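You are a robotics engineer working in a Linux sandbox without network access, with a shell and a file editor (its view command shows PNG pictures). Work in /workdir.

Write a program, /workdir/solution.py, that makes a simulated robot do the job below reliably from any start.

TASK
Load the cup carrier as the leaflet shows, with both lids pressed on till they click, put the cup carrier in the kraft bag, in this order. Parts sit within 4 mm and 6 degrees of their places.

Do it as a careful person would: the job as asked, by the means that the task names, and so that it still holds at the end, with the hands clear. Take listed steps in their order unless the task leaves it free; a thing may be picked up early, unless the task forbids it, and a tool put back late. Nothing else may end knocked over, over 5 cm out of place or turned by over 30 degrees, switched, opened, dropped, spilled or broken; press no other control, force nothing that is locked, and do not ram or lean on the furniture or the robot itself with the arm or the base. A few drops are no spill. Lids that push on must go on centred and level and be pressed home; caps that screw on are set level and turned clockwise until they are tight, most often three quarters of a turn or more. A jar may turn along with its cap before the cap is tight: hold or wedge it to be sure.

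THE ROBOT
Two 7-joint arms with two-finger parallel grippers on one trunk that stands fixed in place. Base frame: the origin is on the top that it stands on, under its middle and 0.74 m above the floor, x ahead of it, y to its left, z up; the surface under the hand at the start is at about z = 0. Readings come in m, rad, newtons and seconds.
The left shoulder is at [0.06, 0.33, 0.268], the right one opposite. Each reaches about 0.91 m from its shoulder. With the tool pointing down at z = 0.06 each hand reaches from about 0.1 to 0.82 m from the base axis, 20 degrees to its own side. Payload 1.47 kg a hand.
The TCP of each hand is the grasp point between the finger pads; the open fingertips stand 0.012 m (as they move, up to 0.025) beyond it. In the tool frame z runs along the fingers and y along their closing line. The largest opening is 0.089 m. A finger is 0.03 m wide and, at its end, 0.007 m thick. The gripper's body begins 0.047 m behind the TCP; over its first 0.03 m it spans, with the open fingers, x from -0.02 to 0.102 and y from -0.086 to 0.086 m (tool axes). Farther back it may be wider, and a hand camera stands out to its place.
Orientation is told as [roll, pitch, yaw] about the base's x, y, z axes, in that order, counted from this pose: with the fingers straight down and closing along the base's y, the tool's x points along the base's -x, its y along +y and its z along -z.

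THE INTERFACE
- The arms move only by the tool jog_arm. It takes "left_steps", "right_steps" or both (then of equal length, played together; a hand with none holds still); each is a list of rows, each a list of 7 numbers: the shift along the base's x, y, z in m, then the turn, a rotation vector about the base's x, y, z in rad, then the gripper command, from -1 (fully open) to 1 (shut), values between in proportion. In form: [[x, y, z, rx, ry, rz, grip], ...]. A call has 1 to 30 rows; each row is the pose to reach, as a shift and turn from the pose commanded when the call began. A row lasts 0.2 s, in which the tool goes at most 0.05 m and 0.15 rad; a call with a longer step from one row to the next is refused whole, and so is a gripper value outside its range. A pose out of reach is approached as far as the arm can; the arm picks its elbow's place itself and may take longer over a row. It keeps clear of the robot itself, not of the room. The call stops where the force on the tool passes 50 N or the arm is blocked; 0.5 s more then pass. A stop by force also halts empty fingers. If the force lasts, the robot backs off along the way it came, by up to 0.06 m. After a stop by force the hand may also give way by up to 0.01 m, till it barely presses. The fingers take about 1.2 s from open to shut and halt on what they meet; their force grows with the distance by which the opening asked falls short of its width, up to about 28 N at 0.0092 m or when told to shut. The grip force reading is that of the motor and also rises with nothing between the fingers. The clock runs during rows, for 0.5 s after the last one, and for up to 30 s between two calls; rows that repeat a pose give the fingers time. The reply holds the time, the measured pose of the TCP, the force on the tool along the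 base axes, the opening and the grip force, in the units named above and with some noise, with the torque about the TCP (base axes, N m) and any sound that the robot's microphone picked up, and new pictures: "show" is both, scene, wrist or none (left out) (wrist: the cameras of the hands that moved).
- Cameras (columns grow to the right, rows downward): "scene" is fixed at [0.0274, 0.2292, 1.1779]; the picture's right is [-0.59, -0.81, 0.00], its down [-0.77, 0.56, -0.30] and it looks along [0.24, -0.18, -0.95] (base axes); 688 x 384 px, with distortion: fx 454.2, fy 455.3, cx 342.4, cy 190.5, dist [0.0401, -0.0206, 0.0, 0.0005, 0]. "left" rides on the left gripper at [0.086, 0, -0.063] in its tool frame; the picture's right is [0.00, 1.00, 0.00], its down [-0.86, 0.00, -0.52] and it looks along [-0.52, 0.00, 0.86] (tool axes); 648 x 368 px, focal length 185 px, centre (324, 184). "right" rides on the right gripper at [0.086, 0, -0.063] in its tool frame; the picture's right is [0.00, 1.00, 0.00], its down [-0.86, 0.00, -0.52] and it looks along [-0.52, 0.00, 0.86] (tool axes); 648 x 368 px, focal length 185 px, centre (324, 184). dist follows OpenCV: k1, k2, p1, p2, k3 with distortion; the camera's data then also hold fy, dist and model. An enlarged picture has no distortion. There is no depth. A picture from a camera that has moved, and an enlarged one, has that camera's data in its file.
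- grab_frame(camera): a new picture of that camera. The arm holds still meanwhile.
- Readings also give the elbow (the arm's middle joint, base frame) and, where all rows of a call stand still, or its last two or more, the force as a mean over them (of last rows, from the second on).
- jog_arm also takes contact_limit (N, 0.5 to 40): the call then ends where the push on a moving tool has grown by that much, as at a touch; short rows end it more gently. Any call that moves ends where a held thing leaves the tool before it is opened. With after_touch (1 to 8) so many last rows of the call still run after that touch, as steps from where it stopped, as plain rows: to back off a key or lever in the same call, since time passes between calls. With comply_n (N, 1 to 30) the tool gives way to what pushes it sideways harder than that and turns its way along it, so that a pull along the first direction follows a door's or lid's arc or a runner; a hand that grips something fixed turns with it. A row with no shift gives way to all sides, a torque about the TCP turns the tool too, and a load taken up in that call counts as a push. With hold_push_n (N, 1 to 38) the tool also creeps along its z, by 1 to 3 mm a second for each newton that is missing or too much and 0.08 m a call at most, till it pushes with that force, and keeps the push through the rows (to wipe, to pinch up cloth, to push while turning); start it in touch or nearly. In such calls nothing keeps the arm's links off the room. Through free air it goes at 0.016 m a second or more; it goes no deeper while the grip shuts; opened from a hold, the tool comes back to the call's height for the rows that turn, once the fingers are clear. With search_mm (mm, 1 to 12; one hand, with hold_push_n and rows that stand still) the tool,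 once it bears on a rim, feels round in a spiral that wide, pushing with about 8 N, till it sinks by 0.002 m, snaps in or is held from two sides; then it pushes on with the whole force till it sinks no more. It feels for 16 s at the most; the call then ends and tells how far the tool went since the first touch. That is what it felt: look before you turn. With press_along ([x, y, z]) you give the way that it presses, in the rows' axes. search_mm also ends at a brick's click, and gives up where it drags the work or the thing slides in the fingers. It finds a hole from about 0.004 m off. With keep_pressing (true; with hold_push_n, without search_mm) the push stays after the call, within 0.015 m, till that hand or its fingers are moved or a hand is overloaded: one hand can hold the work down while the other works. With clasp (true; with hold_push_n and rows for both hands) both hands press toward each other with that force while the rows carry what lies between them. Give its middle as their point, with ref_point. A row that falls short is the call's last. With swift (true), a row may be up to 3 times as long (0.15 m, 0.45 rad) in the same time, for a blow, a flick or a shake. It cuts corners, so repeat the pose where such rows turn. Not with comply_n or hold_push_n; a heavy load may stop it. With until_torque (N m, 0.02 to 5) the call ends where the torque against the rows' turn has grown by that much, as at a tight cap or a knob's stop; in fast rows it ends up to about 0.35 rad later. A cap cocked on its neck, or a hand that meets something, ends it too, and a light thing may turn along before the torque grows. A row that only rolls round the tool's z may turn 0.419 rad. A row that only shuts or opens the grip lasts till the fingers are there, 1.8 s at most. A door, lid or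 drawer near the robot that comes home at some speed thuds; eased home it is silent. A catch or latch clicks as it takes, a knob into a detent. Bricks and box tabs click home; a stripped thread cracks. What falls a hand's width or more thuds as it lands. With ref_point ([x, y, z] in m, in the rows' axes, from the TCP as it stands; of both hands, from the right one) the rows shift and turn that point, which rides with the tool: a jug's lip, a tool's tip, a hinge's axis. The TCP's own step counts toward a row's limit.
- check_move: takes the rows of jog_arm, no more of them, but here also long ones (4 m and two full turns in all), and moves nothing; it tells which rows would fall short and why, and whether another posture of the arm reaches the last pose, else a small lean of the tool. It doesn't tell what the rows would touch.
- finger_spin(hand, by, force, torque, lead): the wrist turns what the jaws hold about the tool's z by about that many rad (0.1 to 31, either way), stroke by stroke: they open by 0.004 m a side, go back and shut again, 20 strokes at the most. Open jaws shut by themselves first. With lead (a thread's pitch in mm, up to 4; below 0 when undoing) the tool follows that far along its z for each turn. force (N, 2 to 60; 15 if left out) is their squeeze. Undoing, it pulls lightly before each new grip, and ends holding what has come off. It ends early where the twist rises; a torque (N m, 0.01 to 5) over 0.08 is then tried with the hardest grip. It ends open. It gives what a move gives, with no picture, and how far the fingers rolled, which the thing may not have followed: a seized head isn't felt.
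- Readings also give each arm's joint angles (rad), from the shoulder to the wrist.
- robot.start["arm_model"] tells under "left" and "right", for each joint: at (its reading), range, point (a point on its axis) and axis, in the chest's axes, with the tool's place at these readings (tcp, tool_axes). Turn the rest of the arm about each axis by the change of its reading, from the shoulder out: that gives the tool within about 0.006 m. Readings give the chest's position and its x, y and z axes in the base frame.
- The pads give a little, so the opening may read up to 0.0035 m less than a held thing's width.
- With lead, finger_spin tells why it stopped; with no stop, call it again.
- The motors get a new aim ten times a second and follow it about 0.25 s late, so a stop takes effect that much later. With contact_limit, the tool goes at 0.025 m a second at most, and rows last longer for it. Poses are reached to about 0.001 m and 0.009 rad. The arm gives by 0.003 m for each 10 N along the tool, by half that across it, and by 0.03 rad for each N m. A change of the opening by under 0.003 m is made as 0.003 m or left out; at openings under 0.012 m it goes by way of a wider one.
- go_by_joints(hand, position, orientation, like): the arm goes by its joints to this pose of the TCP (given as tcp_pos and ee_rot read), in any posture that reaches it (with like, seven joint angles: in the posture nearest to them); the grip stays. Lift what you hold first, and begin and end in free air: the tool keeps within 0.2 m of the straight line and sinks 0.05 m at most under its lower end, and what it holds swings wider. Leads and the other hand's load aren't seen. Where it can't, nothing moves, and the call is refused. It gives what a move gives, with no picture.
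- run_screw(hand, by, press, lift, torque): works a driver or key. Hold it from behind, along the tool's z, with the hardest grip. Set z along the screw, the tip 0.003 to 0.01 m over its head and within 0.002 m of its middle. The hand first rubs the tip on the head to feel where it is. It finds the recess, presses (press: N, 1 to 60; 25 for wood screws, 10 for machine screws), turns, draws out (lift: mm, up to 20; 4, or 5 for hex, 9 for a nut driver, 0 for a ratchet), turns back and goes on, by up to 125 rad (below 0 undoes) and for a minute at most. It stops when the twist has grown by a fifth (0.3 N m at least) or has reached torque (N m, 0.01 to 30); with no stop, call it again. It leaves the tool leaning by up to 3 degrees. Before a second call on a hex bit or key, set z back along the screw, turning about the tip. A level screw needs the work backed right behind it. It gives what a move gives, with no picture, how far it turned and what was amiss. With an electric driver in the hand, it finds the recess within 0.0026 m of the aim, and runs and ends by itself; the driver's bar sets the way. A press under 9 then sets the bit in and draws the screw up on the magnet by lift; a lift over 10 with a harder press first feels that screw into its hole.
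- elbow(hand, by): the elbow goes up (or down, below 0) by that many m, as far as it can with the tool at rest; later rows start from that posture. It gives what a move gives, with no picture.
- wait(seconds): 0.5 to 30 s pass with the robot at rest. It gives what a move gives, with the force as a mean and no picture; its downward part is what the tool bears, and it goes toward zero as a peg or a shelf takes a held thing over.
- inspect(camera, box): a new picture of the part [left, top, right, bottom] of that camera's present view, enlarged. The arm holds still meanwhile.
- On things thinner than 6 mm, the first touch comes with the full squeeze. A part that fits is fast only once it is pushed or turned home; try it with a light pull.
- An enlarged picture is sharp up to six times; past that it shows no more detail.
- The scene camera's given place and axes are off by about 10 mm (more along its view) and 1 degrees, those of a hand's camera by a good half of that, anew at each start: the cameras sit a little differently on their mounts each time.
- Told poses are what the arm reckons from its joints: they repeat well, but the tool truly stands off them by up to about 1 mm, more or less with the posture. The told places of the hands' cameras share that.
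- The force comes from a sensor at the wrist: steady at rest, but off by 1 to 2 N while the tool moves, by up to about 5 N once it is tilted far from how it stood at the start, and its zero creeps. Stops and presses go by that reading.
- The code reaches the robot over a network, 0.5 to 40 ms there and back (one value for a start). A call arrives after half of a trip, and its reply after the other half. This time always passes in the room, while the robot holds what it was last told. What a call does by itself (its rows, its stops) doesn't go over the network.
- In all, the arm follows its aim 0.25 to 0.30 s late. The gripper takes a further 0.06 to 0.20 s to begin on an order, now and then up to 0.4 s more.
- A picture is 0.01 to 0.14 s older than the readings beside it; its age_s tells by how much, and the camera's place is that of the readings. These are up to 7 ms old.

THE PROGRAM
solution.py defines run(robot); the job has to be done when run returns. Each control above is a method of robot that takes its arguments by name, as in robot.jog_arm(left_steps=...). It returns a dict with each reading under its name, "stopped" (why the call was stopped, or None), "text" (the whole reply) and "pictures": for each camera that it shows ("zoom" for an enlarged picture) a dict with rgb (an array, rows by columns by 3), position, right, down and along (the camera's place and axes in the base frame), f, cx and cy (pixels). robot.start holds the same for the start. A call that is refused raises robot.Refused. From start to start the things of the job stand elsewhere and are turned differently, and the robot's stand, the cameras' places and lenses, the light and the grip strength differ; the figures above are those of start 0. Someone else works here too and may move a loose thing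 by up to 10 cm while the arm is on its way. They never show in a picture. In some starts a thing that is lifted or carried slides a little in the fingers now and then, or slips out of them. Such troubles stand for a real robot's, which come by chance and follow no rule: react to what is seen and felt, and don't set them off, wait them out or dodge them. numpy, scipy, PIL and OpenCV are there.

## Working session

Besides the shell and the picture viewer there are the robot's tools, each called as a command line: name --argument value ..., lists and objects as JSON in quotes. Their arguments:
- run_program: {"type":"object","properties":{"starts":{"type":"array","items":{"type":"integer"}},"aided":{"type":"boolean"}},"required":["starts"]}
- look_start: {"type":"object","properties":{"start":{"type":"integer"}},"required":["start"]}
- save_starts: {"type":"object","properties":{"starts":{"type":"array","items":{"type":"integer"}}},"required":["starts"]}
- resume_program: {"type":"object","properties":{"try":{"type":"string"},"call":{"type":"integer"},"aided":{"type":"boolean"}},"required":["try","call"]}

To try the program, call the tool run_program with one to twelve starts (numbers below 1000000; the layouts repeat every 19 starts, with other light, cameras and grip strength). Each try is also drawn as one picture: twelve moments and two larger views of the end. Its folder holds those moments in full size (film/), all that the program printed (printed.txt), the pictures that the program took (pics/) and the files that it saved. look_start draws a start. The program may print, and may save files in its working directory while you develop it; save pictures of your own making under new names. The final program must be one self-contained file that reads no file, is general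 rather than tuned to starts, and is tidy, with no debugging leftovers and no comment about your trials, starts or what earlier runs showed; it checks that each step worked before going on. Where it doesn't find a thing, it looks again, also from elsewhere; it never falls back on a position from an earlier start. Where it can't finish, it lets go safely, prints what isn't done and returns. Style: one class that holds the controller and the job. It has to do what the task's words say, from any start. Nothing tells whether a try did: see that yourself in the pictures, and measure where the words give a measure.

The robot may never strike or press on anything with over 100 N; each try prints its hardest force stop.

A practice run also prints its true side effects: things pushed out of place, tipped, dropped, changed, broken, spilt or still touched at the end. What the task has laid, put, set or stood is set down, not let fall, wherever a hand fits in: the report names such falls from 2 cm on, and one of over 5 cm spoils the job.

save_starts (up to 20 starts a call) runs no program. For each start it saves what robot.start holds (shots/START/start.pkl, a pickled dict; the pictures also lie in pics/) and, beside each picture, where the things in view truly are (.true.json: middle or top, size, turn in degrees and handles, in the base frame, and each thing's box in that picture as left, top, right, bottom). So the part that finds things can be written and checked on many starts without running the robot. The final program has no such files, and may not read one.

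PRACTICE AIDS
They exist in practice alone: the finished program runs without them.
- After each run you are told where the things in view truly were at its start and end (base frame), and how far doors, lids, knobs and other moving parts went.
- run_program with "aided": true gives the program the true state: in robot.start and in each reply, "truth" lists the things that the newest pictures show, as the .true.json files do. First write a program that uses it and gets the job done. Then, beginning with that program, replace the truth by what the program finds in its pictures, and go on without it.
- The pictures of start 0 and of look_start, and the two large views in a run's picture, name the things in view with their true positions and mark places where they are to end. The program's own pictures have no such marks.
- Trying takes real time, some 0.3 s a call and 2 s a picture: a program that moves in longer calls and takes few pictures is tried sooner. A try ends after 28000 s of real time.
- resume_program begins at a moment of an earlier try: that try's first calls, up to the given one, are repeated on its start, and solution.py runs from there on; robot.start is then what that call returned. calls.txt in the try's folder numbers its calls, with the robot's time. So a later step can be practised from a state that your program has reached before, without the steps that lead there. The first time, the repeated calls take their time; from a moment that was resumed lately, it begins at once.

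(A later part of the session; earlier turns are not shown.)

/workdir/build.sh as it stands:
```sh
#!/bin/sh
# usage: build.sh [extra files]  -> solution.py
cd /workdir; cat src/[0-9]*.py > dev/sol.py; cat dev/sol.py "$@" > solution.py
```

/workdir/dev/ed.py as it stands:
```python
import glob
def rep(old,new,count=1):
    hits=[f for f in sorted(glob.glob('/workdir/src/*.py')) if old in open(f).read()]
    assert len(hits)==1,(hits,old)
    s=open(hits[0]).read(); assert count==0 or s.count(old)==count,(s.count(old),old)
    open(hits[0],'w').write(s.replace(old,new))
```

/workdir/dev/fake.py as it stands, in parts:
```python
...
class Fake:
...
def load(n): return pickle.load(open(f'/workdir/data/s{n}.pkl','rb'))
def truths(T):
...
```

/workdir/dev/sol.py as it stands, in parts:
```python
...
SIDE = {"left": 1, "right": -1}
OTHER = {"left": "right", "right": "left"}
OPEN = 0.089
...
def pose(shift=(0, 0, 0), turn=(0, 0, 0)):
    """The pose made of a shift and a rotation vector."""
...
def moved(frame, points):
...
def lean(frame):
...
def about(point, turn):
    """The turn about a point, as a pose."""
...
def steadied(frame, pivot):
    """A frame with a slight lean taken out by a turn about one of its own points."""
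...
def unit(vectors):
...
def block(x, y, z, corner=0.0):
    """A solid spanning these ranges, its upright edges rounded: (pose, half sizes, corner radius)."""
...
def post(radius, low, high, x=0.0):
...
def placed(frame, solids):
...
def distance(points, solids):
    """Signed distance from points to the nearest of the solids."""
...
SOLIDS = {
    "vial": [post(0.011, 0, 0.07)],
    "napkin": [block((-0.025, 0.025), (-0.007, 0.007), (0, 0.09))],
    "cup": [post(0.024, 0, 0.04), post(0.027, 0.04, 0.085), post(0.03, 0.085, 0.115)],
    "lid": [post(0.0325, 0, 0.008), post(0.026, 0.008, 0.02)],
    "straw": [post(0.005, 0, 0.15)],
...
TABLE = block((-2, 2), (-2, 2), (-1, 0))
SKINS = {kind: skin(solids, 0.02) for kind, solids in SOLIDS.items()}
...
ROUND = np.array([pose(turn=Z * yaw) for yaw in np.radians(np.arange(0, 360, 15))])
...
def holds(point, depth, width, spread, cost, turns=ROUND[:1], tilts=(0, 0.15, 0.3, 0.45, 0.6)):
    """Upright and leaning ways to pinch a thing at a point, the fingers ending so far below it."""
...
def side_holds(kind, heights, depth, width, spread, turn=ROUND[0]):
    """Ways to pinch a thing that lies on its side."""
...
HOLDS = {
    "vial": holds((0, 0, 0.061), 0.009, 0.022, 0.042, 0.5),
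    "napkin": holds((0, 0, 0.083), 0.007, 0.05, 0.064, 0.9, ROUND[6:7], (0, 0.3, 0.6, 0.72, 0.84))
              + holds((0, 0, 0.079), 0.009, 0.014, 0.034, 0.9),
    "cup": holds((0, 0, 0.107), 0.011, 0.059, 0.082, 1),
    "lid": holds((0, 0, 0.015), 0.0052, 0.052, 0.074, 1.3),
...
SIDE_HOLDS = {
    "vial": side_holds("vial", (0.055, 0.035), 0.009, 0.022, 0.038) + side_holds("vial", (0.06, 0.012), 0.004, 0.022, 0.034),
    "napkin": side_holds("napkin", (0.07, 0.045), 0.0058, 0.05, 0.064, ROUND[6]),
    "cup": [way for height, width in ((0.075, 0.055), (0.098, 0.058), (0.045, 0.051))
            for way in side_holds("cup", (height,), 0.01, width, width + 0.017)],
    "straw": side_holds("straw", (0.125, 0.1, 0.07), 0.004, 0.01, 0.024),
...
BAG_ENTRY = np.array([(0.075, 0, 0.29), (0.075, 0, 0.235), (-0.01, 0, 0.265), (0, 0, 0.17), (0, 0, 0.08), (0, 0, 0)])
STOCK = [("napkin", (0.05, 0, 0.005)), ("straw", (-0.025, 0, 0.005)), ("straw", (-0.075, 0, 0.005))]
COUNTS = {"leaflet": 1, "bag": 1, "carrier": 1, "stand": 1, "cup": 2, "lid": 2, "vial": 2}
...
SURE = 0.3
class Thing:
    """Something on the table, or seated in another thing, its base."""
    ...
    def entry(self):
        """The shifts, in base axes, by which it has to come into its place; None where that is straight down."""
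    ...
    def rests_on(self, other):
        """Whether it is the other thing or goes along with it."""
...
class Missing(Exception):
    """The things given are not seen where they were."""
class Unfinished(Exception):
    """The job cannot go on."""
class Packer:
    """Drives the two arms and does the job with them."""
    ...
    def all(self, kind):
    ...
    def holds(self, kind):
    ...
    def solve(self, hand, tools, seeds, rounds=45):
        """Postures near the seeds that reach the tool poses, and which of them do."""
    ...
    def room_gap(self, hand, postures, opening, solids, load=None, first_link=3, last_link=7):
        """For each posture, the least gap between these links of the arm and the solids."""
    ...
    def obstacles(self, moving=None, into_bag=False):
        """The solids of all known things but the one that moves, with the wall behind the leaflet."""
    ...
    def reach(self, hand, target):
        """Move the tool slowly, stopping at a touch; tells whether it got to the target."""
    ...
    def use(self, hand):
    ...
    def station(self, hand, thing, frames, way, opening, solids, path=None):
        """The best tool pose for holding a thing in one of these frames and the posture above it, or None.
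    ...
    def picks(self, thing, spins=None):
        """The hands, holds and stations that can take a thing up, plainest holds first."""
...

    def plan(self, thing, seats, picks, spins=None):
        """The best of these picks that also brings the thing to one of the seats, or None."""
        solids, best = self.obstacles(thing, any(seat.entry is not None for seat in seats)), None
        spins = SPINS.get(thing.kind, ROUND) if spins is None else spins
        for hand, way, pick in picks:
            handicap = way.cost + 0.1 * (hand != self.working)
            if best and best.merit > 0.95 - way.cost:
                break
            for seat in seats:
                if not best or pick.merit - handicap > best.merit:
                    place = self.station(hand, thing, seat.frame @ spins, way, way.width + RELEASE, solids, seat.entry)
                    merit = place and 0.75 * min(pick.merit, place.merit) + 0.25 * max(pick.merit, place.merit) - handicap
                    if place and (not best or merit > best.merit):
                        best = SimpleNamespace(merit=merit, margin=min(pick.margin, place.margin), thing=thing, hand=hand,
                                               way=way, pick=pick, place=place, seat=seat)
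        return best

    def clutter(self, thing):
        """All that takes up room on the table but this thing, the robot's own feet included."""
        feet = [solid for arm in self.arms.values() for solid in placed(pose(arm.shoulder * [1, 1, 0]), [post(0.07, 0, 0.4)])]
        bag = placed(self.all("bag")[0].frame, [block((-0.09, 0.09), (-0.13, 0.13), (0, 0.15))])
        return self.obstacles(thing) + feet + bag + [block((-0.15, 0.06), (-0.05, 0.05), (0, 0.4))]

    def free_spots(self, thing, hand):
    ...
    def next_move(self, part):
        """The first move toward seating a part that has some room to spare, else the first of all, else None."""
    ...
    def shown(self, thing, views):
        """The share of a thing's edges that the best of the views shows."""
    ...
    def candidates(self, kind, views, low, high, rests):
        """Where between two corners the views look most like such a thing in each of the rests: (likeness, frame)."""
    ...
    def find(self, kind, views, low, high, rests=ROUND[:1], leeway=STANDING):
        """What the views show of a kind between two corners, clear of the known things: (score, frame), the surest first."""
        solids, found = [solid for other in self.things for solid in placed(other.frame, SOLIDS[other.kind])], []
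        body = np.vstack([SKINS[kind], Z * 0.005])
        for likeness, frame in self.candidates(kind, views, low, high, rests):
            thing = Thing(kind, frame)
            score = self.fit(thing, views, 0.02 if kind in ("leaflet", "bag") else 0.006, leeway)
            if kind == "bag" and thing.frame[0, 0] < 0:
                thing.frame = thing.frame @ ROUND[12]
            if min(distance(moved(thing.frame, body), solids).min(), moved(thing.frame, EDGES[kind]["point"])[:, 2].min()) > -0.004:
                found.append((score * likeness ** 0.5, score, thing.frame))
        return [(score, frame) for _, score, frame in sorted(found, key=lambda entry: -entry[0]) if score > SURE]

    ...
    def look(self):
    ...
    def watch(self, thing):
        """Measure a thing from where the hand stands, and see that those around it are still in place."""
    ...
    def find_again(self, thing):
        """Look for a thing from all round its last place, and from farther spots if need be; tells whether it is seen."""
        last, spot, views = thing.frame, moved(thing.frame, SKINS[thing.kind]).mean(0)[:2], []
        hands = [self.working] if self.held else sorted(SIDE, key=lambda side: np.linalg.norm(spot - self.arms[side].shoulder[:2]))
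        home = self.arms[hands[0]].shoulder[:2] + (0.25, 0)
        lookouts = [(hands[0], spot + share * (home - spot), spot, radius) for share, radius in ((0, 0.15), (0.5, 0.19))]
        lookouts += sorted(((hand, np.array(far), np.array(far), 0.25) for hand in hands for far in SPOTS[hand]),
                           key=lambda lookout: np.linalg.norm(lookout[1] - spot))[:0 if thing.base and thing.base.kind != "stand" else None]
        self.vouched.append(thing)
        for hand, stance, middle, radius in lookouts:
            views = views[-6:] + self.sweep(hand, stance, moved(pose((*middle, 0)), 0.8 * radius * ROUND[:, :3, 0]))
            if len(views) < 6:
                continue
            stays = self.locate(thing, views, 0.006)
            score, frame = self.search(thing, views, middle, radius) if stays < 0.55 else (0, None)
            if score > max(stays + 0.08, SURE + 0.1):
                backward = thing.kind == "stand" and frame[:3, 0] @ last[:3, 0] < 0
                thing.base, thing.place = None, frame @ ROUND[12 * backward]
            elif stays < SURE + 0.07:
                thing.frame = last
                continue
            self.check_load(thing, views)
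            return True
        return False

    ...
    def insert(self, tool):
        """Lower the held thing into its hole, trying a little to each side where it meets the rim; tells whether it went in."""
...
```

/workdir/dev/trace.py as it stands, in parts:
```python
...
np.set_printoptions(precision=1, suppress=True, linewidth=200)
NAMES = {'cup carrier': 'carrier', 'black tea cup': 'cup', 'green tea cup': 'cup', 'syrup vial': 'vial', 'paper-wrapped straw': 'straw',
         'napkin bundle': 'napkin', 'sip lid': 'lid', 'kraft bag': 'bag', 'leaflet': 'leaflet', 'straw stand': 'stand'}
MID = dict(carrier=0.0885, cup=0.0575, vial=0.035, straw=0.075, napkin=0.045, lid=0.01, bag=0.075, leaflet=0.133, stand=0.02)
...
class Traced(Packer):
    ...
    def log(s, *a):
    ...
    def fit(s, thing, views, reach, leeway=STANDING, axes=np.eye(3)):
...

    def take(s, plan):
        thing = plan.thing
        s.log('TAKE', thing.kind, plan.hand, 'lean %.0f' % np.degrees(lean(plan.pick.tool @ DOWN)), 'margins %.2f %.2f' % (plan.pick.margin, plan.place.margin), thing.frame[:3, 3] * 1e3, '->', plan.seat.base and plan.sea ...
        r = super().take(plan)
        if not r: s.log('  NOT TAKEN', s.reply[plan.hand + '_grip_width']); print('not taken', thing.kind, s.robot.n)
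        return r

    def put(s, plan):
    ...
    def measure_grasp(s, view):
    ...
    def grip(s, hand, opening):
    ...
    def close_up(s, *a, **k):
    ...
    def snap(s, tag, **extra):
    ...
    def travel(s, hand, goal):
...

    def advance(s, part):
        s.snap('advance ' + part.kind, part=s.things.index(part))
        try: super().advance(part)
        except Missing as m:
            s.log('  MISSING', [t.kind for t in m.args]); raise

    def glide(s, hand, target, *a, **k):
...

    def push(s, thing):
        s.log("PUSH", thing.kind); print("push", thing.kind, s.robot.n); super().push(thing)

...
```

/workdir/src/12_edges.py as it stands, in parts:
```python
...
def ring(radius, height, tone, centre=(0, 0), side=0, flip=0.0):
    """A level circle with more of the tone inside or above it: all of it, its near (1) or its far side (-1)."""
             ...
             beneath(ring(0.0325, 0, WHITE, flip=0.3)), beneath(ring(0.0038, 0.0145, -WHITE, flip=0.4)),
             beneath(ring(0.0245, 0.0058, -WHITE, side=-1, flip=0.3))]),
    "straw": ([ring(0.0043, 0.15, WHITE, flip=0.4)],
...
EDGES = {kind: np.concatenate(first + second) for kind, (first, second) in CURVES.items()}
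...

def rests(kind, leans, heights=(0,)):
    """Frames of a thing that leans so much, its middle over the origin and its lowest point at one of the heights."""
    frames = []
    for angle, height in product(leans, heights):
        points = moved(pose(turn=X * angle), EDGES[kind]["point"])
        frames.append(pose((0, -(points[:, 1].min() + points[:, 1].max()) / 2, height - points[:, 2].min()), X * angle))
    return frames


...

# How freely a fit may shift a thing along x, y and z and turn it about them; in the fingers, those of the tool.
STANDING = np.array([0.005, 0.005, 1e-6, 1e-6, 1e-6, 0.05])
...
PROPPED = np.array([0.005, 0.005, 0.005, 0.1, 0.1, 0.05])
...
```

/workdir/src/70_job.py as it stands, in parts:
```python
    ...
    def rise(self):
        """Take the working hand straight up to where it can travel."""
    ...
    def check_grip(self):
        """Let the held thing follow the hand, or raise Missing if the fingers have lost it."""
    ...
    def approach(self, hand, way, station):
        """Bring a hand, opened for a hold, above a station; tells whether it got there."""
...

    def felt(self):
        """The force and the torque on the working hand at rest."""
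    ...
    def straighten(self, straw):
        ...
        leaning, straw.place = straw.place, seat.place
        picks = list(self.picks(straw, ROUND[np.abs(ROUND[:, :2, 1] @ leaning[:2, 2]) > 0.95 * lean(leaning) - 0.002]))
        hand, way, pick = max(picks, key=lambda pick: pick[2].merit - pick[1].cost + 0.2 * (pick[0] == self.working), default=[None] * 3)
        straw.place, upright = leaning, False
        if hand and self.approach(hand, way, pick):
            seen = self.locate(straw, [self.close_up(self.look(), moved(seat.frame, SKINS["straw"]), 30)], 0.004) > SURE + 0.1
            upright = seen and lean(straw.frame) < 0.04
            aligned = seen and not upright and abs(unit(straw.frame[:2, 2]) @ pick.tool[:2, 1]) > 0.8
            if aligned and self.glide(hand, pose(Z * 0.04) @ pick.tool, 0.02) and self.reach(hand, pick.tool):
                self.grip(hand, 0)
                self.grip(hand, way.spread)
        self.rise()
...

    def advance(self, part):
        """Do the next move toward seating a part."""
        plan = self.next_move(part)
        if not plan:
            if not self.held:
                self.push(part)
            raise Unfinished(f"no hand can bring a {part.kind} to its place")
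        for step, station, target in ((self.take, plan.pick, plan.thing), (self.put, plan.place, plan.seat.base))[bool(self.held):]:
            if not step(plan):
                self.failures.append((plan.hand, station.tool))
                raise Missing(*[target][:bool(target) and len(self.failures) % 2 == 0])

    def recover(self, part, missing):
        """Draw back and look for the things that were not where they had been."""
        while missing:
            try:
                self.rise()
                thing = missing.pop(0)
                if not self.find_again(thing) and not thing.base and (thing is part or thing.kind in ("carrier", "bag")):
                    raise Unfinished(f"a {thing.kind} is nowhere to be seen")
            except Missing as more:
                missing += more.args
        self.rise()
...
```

View /tmp/o.png

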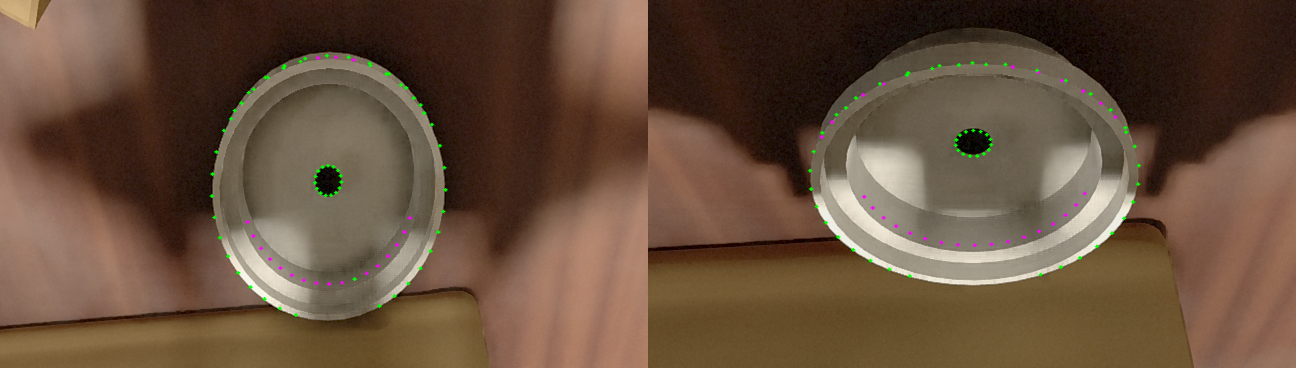

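```bash
cd /workdir && cat > /tmp/e6.py <<'E'
import sys,re; sys.path.insert(0,'dev')
from ed import rep
rep('ring(0.0245, 0.0058,','ring(0.0263, 0.0058,')
s=open('src/12_edges.py').read()
a=s.index('def rests('); b=s.index('# How freely a fit')
s=s[:a]+'''def rests(kind, leans, heights=(0,), axes=(X,)):
    """Frames of a thing that leans so much, its middle over the origin and its lowest point at one of the heights."""
    frames = []
    for angle, height, axis in product(leans, heights, axes):
        points = moved(pose(turn=axis * angle), EDGES[kind]["point"])
        frames.append(pose((*-(points.min(0) + points.max(0))[:2] / 2, height - points[:, 2].min()), axis * angle))
    return frames


# How a thing that has fallen may have come to rest, other than standing on the table: (flat, propped up).
SHELVES, LEDGES, SLANTS = (0.04, 0.05), (0, 0.013, 0.026, 0.04), np.arange(0.25, 1.55, 0.25)
FALLEN = {
    "vial": (rests("vial", [np.pi / 2], (0, *SHELVES)) + rests("vial", [0], SHELVES), rests("vial", [*SLANTS, *SLANTS + 1.5], LEDGES)),
    "napkin": (rests("napkin", [np.pi / 2], (0, *SHELVES), (X, Y)) + rests("napkin", [0], SHELVES), rests("napkin", SLANTS, LEDGES, (X, Y))),
    "cup": (rests("cup", [1.503]), rests("cup", [*SLANTS, 1.75, 2], LEDGES[:2])),
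    "lid": (rests("lid", [np.pi], (0, *SHELVES)) + rests("lid", [0], SHELVES), rests("lid", [*SLANTS, *SLANTS + 1.45], LEDGES)),
    "straw": (rests("straw", [np.pi / 2], (0, *SHELVES)), rests("straw", np.arange(0.2, 1.55, 0.1), LEDGES[:2])),
}

'''+s[b:]
open('src/12_edges.py','w').write(s)
rep('''        solids, found = [solid for other in self.things for solid in placed(other.frame, SOLIDS[other.kind])], []
        body = np.vstack([SKINS[kind], Z * 0.005])
        for likeness, frame in self.candidates(kind, views, low, high, rests):
''','''        solids, found = [solid for other in self.things for solid in placed(other.frame, SOLIDS[other.kind])] + self.feet(), []
        cores = np.array([at[:3, 3] for at, _, _ in SOLIDS[kind]])
        for likeness, frame in sorted(self.candidates(kind, views, low, high, rests), key=lambda entry: -entry[0])[:40]:
''')
rep('''            if min(distance(moved(thing.frame, body), solids).min(), moved(thing.frame, EDGES[kind]["point"])[:, 2].min()) > -0.004:
''','''            # A thing that is propped up may have one end in a hole.
            sunk = np.mean(distance(moved(thing.frame, SKINS[kind]), solids) < -0.004) > 0.3 * (leeway is PROPPED)
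            if not sunk and min(distance(moved(thing.frame, cores), solids).min(), moved(thing.frame, EDGES[kind]["point"])[:, 2].min()) > -0.004:
''')
rep('''    def clutter(self, thing):
        """All that takes up room on the table but this thing, the robot's own feet included."""
        feet = [solid for arm in self.arms.values() for solid in placed(pose(arm.shoulder * [1, 1, 0]), [post(0.07, 0, 0.4)])]
        bag = placed(self.all("bag")[0].frame, [block((-0.09, 0.09), (-0.13, 0.13), (0, 0.15))])
        return self.obstacles(thing) + feet + bag + [block((-0.15, 0.06), (-0.05, 0.05), (0, 0.4))]
''','''    def feet(self, grown=0.0):
        """The solids on which the arms and the mast stand."""
        spots = [(arm.shoulder * [1, 1, 0], 0.06) for arm in self.arms.values()] + [(-0.01 * X, 0.04)]
        return [solid for spot, radius in spots for solid in placed(pose(spot), [post(radius + grown, -0.1, 0.1 + 30 * grown)])]

    def clutter(self, thing):
        """All that takes up room on the table but this thing, the robot included."""
        bag = placed(self.all("bag")[0].frame, [block((-0.09, 0.09), (-0.13, 0.13), (0, 0.15))])
        return self.obstacles(thing) + self.feet(0.01) + bag + [block((-0.15, 0.06), (-0.05, 0.05), (0, 0.4))]
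''')
E
python3 /tmp/e6.py && ./build.sh dev/trace.py && cat > /tmp/t6.py <<'E'
import sys,time,glob; sys.path.insert(0,'dev')
from fake import *; from sol import *
NAMES = {'cup carrier': 'carrier', 'black tea cup': 'cup', 'green tea cup': 'cup', 'syrup vial': 'vial', 'paper-wrapped straw': 'straw','napkin bundle': 'napkin', 'sip lid': 'lid'}
MID = dict(carrier=0.0885, cup=0.0575, vial=0.035, straw=0.075, napkin=0.045, lid=0.01)
for arg in sys.argv[1:]:
    r,s,*I=map(int,arg.split(':'))
    A=pickle.load(open(f'runs/{r:03d}_start{s}/snaps.pkl','rb'))
    I=I or [i for i,x in enumerate(A) if x['tag'].startswith('search')]; del A
    for i in I:
        c,S=snap(r,s,i); t=c.things[S['thing']]; t0=time.time()
        c.things=[o for o in c.things if not o.rests_on(t)]
        flat,prop=FALLEN.get(t.kind,([],[])); lo,hi=S['spot']-S['radius'],S['spot']+S['radius']
        T=[x for x in S['truth'] if NAMES.get(x['name'])==t.kind]
        def d(f):
            m=moved(f,Z*MID[t.kind]); x=min(T,key=lambda x:np.linalg.norm(m-x['centre'])) if T else None
            return '%.0fmm %.0f/%s'%(1e3*np.linalg.norm(m-x['centre']),np.degrees(lean(f)),x.get('tilt')) if x else '?'
        o=[]
        for R,lw in (([np.eye(4)]+flat,STANDING),(prop if S['radius']<0.2 else [],PROPPED)):
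            F=c.find(t.kind,S['views'],lo,hi,R,lw) if R else []
            G=[]
            for q,f in F:
                if all(np.linalg.norm(moved(f,Z*MID[t.kind])-moved(g,Z*MID[t.kind]))>0.005 for _,g in G): G.append((q,f))
            o.append(', '.join('%.2f sh%.2f %s'%(q,c.shown(Thing(t.kind,f),S['views']),d(f)) for q,f in G[:2])+' %.0fs'%(time.time()-t0))
        print(s,i,t.kind,' || '.join(o),flush=True)
E
export OMP_NUM_THREADS=1; python3 /tmp/t6.py 38:43:1:3:9:10:11:20 38:45 > /tmp/a.txt 2>&1 & python3 /tmp/t6.py 38:46 38:40:23 > /tmp/b.txt 2>&1; wait; cat /tmp/a.txt /tmp/b.txt
```

```text
43 1 vial 0.83 sh0.79 1mm 90/90, 0.37 sh0.82 55mm 90/90 1s || 0.84 sh0.79 1mm 90/90, 0.54 sh0.82 10mm 68/90 8s
Traceback (most recent call last):
  File "/tmp/t6.py", line 10, in <module>
    c,S=snap(r,s,i); t=c.things[S['thing']]; t0=time.time()
                                ~^^^^^^^^^
KeyError: 'thing'
46 1 vial 0.78 sh0.79 0mm 90/90 2s || 0.79 sh0.67 0mm 88/90, 0.76 sh0.82 5mm 78/90 8s
46 4 vial 0.70 sh0.67 1mm 90/90, 0.41 sh0.40 55mm 90/90 2s || 0.78 sh0.71 1mm 84/90, 0.38 sh0.82 18mm 50/90 7s
46 6 lid 0.62 sh0.62 0mm 0/0 1s || 0.63 sh0.62 0mm 0/0 8s
46 11 cup 0.80 sh0.53 1mm 86/86 1s || 0.80 sh0.53 1mm 86/86 6s
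46 15 cup 0.81 sh0.53 1mm 86/86 1s || 0.80 sh0.53 1mm 86/86, 0.32 sh0.33 38mm 35/0 6s
46 19 lid 0.85 sh0.41 1mm 180/180 2s || 0.85 sh0.41 0mm 180/180, 0.46 sh0.62 17mm 2/180 9s
46 21 lid 0.76 sh0.44 1mm 180/180 1s || 0.43 sh0.00 253mm 92/180, 0.37 sh0.24 238mm 85/180 8s
40 23 lid 0.87 sh0.41 0mm 180/180 1s || 0.88 sh0.41 1mm 180/180, 0.50 sh0.60 16mm 4/180 8s
```

```bash
cd /workdir && cat > /tmp/e7.py <<'E'
import sys,re; sys.path.insert(0,'dev')
from ed import rep
rep('''    def feet(self, grown=0.0):''','''    def feet(self):''')
rep('''0.06) for arm in self.arms.values()] + [(-0.01 * X, 0.04)]''','''0.065) for arm in self.arms.values()] + [(-0.01 * X, 0.04)]''')
rep('''[post(radius + grown, -0.1, 0.1 + 30 * grown)]''','''[post(radius, -0.1, 0.4)]''')
rep('self.feet(0.01)','self.feet()')
E
python3 /tmp/e7.py && ./build.sh dev/trace.py; export OMP_NUM_THREADS=1; python3 /tmp/t6.py 38:43:9:10:11:12:20 38:45 > /tmp/a.txt 2>&1 & python3 /tmp/t6.py 38:40 36:24 > /tmp/b.txt 2>&1; wait; cat /tmp/a.txt /tmp/b.txt
```

```text
43 9 napkin  1s || 0.75 sh0.49 2mm 58/59, 0.36 sh0.33 17mm 85/59 6s
43 10 napkin  2s || 0.80 sh0.50 1mm 58/59, 0.34 sh0.38 14mm 93/59 8s
43 11 napkin  2s ||  2s
43 12 napkin  2s ||  2s
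43 20 napkin  2s ||  2s
45 1 vial 0.79 sh0.79 0mm 90/90, 0.43 sh0.82 55mm 90/90 1s || 0.80 sh0.79 0mm 90/90, 0.48 sh0.79 11mm 110/90 7s
45 3 lid 0.90 sh0.43 0mm 180/180 1s || 0.92 sh0.43 1mm 179/180, 0.55 sh0.62 17mm 4/180 7s
45 6 vial 0.88 sh0.67 0mm 90/90, 0.40 sh0.84 54mm 90/90 1s || 0.92 sh0.67 0mm 90/90, 0.72 sh0.48 14mm 90/90 7s
45 10 napkin 0.31 sh0.46 15mm 90/123 1s || 0.82 sh0.58 1mm 56/123, 0.47 sh0.04 219mm 70/123 5s
45 14 cup 0.91 sh0.53 0mm 86/86 1s || 0.91 sh0.53 1mm 86/86, 0.43 sh0.84 74mm 94/86 7s
45 17 cup 0.86 sh0.80 1mm 0/0 1s || 0.81 sh0.80 1mm 0/0, 0.58 sh0.82 14mm 14/0 7s
40 1 vial 0.81 sh0.79 1mm 90/90, 0.35 sh0.82 54mm 90/90 2s || 0.86 sh0.79 1mm 89/90, 0.38 sh0.80 19mm 49/90 8s
40 4 vial 0.76 sh0.79 1mm 90/90, 0.36 sh0.82 55mm 90/90 2s || 0.80 sh0.79 2mm 90/90, 0.53 sh0.82 10mm 68/90 8s
40 9 napkin 0.48 sh0.33 7mm 90/90, 0.49 sh0.45 57mm 90/90 1s || 0.87 sh0.49 1mm 90/90, 0.49 sh0.45 58mm 90/90 5s
40 15 cup 0.76 sh0.53 1mm 86/86 1s || 0.76 sh0.53 1mm 86/86, 0.32 sh0.53 19mm 101/86 6s
40 19 lid 0.68 sh0.62 1mm 0/0 2s || 0.70 sh0.62 2mm 0/0, 0.43 sh0.44 13mm 164/0 9s
40 23 lid 0.87 sh0.41 0mm 180/180 1s || 0.88 sh0.41 1mm 180/180, 0.50 sh0.60 16mm 4/180 8s
40 27 lid 0.81 sh0.39 0mm 180/180 1s || 0.80 sh0.39 0mm 180/180, 0.46 sh0.60 17mm 12/180 8s
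40 30 lid 0.80 sh0.39 0mm 180/180 2s || 0.80 sh0.39 0mm 179/180, 0.46 sh0.60 18mm 12/180 8s
40 32 lid 0.88 sh0.41 ? 1s || 0.86 sh0.41 ?, 0.51 sh0.61 ? 8s
40 34 lid 0.87 sh0.41 ? 1s || 0.87 sh0.41 ?, 0.50 sh0.61 ? 8s
40 37 lid 0.87 sh0.41 ? 1s || 0.86 sh0.41 ?, 0.49 sh0.61 ? 9s
40 40 lid 0.87 sh0.41 ? 2s || 0.87 sh0.41 ?, 0.50 sh0.61 ? 9s
24 9 straw 0.89 sh0.89 1mm 90/90, 0.54 sh0.89 28mm 90/90 1s || 0.89 sh0.89 1mm 90/90, 0.55 sh0.89 28mm 90/90 8s
```

```bash
cd /workdir && cat > /tmp/e8.py <<'E'
import sys,re; sys.path.insert(0,'dev')
from ed import rep
rep('''    "napkin": side_holds("napkin", (0.07, 0.045), 0.0058, 0.05, 0.064, ROUND[6]),
''','''    "napkin": side_holds("napkin", (0.07, 0.045), 0.0058, 0.05, 0.064, ROUND[6]) + side_holds("napkin", (0.065,), 0, 0.014, 0.034),
    "lid": holds((0, 0, 0.004), 0.008, 0.065, 0.085, 1, [pose(turn=X * np.pi)]) + HOLDS["lid"],
''')
rep('''STOCK = [''','''# Where a lid that has landed upside down passes from hand to hand, and a posture near that of either arm there.
MEETING, LEVEL = (0.3, 0, 0.45), (0.5, -0.8, -0.1, 2.7, 1.6, 1.2, 0.3)
STOCK = [''')
rep('''            if not sunk and min(distance(moved(thing.frame, cores), solids).min(), moved(thing.frame, EDGES[kind]["point"])[:, 2].min()) > -0.004:
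                found.append((score * likeness ** 0.5, score, thing.frame))
        return [(score, frame) for _, score, frame in sorted(found, key=lambda entry: -entry[0]) if score > SURE]''',
'''            room = min(distance(moved(thing.frame, cores), solids).min(), moved(thing.frame, EDGES[kind]["point"])[:, 2].min())
            if score > SURE and room > -0.004 and not sunk and self.shown(thing, views) > 0.15:
                found.append((score * likeness ** 0.5, score, thing.frame))
        return [(score, frame) for _, score, frame in sorted(found, key=lambda entry: -entry[0])]''')
rep('''        for hand, stance, middle, radius in lookouts:
''','''        for number, (hand, stance, middle, radius) in enumerate(lookouts):
''')
rep('''            if score > max(stays + 0.08, SURE + 0.1):''','''            if score > max(stays + 0.08, 0.56 - 0.01 * number if thing.kind in FALLEN else SURE + 0.1):''')
rep('''    def plan(self, thing, seats, picks, spins=None):''','''    def best_pick(self, thing, spins=None):
        """A plan only to grip a thing, or None."""
        plans = [SimpleNamespace(thing=thing, hand=hand, way=way, pick=pick) for hand, way, pick in self.picks(thing, spins)]
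        return max(plans, key=lambda plan: plan.pick.merit - plan.way.cost + 0.2 * (plan.hand == self.working), default=None)

    def plan(self, thing, seats, picks, spins=None):''')
rep('''        picks = list(self.picks(straw, ROUND[np.abs(ROUND[:, :2, 1] @ leaning[:2, 2]) > 0.95 * lean(leaning) - 0.002]))
        hand, way, pick = max(picks, key=lambda pick: pick[2].merit - pick[1].cost + 0.2 * (pick[0] == self.working), default=[None] * 3)
        straw.place, upright = leaning, False
        if hand and self.approach(hand, way, pick):
''','''        plan = self.best_pick(straw, ROUND[np.abs(ROUND[:, :2, 1] @ leaning[:2, 2]) > 0.95 * lean(leaning) - 0.002])
        straw.place, upright = leaning, False
        if plan and self.approach(plan.hand, plan.way, plan.pick):
            hand, tool = plan.hand, plan.pick.tool
''')
rep('''abs(unit(straw.frame[:2, 2]) @ pick.tool[:2, 1]) > 0.8
            if aligned and self.glide(hand, pose(Z * 0.04) @ pick.tool, 0.02) and self.reach(hand, pick.tool):
                self.grip(hand, 0)
                self.grip(hand, way.spread)''','''abs(unit(straw.frame[:2, 2]) @ tool[:2, 1]) > 0.8
            if aligned and self.glide(hand, pose(Z * 0.04) @ tool, 0.02) and self.reach(hand, tool):
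                self.grip(hand, 0)
                self.grip(hand, plan.way.spread)''')
s=open('src/70_job.py').read()
a=s.index('    def take('); b=s.index('    def felt(')
s=s[:a]+'''    def pinch(self, thing, way):
        """Go the last stretch to a thing and shut the fingers on it; tells whether they hold it."""
        hand = self.working
        if not self.reach(hand, steadied(thing.frame, way.point) @ way.tool):
            return False
        gripped = self.grip(hand, max(way.width - 0.011, 0))
        if abs(gripped - way.width) > 0.0045:
            self.grip(hand, way.spread)
            return False
        grasp = np.linalg.inv(self.tool(hand)) @ thing.frame
        point = moved(grasp, way.point)
        grasp = pose(-Y * point[1]) @ about(point, np.cross(grasp[:3, :3] @ way.tool[:3, 1], Y)) @ grasp
        self.way = SimpleNamespace(tool=np.linalg.inv(grasp), point=way.point, width=way.width, cost=0, gripped=gripped,
                                   origin=Thing(thing.kind, thing.place, thing.base))
        self.held, thing.base = thing, None
        return True

    def take(self, plan):
        """Pick a thing up as planned; tells whether it is in hand."""
        thing, hand, way = plan.thing, plan.hand, plan.way
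        if thing.kind != "carrier":
            thing.frame = thing.frame @ np.linalg.inv(steadied(thing.frame, way.point)) @ plan.pick.tool @ np.linalg.inv(way.tool)
        if not self.approach(hand, way, plan.pick):
            return False
        self.watch(thing)
        if not self.glide(hand, pose(Z * 0.04) @ steadied(thing.frame, way.point) @ way.tool, 0.02):
            return False
        self.watch(thing)
        if not self.pinch(thing, way):
            return False
        self.rise()
        self.check_grip()
        return True

    def hand_over(self):
        """Pass the held lid, which was upside down, to the other hand in free air; the hand that ends empty is parked."""
        lid, way, giver, taker = self.held, HOLDS["lid"][0], self.working, OTHER[self.working]
        quarter = ROUND[6 * SIDE[giver]]

        def level_with(hand, tool):
            postures, good = self.solve(hand, tool, [LEVEL])
            return good[0] and self.travel(hand, postures[0])

        if not level_with(giver, pose(MEETING, X * SIDE[giver] * np.pi / 2) @ quarter @ self.way.tool):
            return
        self.measure_grasp(self.look())
        self.held, self.working, lid.frame = None, taker, lid.frame @ quarter
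        self.grip(taker, way.spread)
        near = level_with(taker, lid.frame @ pose(Z * 0.12) @ way.tool) and self.glide(taker, lid.frame @ pose(Z * 0.04) @ way.tool, 0.02)
        seen = near and self.fit(lid, [self.close_up(self.look(), moved(lid.frame, SKINS["lid"]))], 0.005, PROPPED) > SURE
        empty = giver if seen and self.pinch(lid, way) else taker
        self.held = None
        self.grip(empty, OPEN)
        self.glide(empty, self.tool(empty) @ pose(-Z * 0.1), 0.02)
        self.use(OTHER[empty])
        self.held = lid
        self.check_grip()

'''+s[b:]
a=s.index('    def advance('); b=s.index('    def recover(')
s=s[:a]+'''    def advance(self, part):
        """Do the next move toward seating a part."""
        thing = self.held or part
        overturned = thing.kind == "lid" and (self.way.tool[2, 2] > 0 if self.held else thing.frame[2, 2] < 0)
        plan = self.best_pick(thing) if overturned else self.next_move(part)
        if not plan:
            if not self.held:
                self.push(part)
            raise Unfinished(f"no hand can bring a {part.kind} to its place")
        if not (self.held or self.take(plan)):
            self.give_up(plan.hand, plan.pick, plan.thing)
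        if overturned:
            self.hand_over()
        elif not self.put(plan):
            self.give_up(plan.hand, plan.place, plan.seat.base)

    def give_up(self, hand, station, target):
        """Note a station that failed and raise Missing; every other time its target is to be looked for again."""
        self.failures.append((hand, station.tool))
        raise Missing(target) if target and len(self.failures) % 2 == 0 else Missing()

'''+s[b:]
open('src/70_job.py','w').write(s)
s=open('dev/trace.py').read()
s=s.replace("""'margins %.2f %.2f' % (plan.pick.margin, plan.place.margin), thing.frame[:3, 3] * 1e3, '->', plan.seat.base and plan.seat.base.kind)""",
"""'margins %.2f %.2f' % (plan.pick.margin, getattr(plan, 'place', plan.pick).margin), thing.frame[:3, 3] * 1e3, '->', hasattr(plan, 'seat') and plan.seat.base and plan.seat.base.kind)""")
s=s.replace("""    def push(s, thing):""","""    def hand_over(s):
        h = s.working; s.log('HAND OVER'); super().hand_over(); s.log('  passed', h != s.working, s.way.gripped); print('hand over', h != s.working, s.robot.n)

    def push(s, thing):""")
open('dev/trace.py','w').write(s)
E
python3 /tmp/e8.py && ./build.sh dev/trace.py && cat > /tmp/t7.py <<'E'
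import sys,time; sys.path.insert(0,'dev')
from fake import *; from sol import *
for n in range(19):
    c=Packer(Fake(n)); c.things=truths(load(n)['truth']); o=[]
    giv=SIDE_HOLDS['lid'][0]; way=HOLDS['lid'][0]
    for giver in SIDE:
        taker=OTHER[giver]; quarter=ROUND[6*SIDE[giver]]; fr=pose(MEETING,X*SIDE[giver]*np.pi/2)@quarter
        for h,t in ((giver,fr@giv.tool),(taker,fr@quarter@pose(Z*0.12)@way.tool)):
            q,g=c.solve(h,t,[LEVEL]); o.append('%s %.3f'%(g[0],c.room_gap(h,q,0.07,c.obstacles()+[TABLE])[0]))
            if n==0: print(q)
    print(n,o)
E
python3 /tmp/t7.py | head -30; grep "snap#" runs/038_start40/trace.txt | sed -n 20,25p;  grep "snap#" runs/038_start46/trace.txt | tail -6;  grep "snap#" runs/038_start43/trace.txt | sed -n 8,10p
```

```text
[[ 0.524 -0.761 -0.068  2.664  1.693  1.11   1.198]]
[[ 0.356 -0.922 -0.473  2.7    1.225  1.421 -0.249]]
[[ 0.523 -0.763 -0.069  2.664  1.692  1.11   1.199]]
[[ 0.357 -0.92  -0.472  2.7    1.227  1.421 -0.25 ]]
0 ['True 0.223', 'True 0.101', 'True 0.136', 'True 0.223']
1 ['True 0.190', 'True 0.108', 'True 0.195', 'True 0.162']
2 ['True 0.136', 'True 0.105', 'True 0.063', 'True 0.202']
3 ['True 0.136', 'True 0.105', 'True 0.063', 'True 0.199']
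4 ['True 0.102', 'True 0.146', 'True 0.165', 'True -0.004']
5 ['True 0.201', 'True 0.101', 'True 0.136', 'True 0.214']
6 ['True 0.197', 'True 0.101', 'True 0.112', 'True 0.231']
7 ['True 0.176', 'True 0.098', 'True 0.079', 'True 0.213']
8 ['True 0.193', 'True 0.101', 'True 0.162', 'True 0.218']
9 ['True 0.218', 'True 0.101', 'True 0.136', 'True 0.200']
10 ['True 0.228', 'True 0.101', 'True 0.136', 'True 0.215']
11 ['True 0.164', 'True 0.098', 'True 0.079', 'True 0.231']
12 ['True 0.182', 'True 0.108', 'True 0.195', 'True 0.164']
13 ['True 0.163', 'True 0.098', 'True 0.079', 'True 0.218']
14 ['True 0.228', 'True 0.101', 'True 0.136', 'True 0.214']
15 ['True 0.162', 'True 0.098', 'True 0.079', 'True 0.237']
16 ['True 0.136', 'True 0.105', 'True 0.063', 'True 0.212']
17 ['True 0.179', 'True 0.108', 'True 0.195', 'True 0.211']
18 ['True 0.181', 'True 0.108', 'True 0.180', 'True 0.227']
 566   760   snap#19 search lid
 566   760   snap#20 advance lid
 602   802   snap#21 advance lid
 630   852   snap#22 advance lid
 666   898   snap#23 search lid
 666   898   snap#24 advance lid
 501   694   snap#17 advance cup
 532   730   snap#18 advance lid
 572   780   snap#19 search lid
 572   780   snap#20 advance lid
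 628   849   snap#21 search lid
 628   849   snap#22 advance lid
 253   376   snap#7 advance vial
 283   408   snap#8 advance napkin
 319   445   snap#9 search napkin
```

```bash
cd /workdir && ls && wc -l src/*.py && cat build.sh && ls runs | tail -20
```

```text
build.sh
cams.py
data
dev
ov.py
pics
runs
shots
solution.py
src
start0
  184 src/00_head.py
   91 src/10_things.py
  146 src/12_edges.py
   98 src/15_class.py
   97 src/20_kin.py
  159 src/30_motion.py
  183 src/40_plan.py
  206 src/50_see.py
  175 src/60_find.py
  308 src/70_job.py
 1647 total
#!/bin/sh
# usage: build.sh [extra files]  -> solution.py
cd /workdir; cat src/[0-9]*.py > dev/sol.py; cat dev/sol.py "$@" > solution.py
034_start31
034_start33
034_start34
034_start35
034_start37
035_start26
036_start13
036_start23
036_start24
036_start32
036_start4
036_start6
037_start13
037_start38
037_start39
037_start4
038_start40
038_start43
038_start45
038_start46
```

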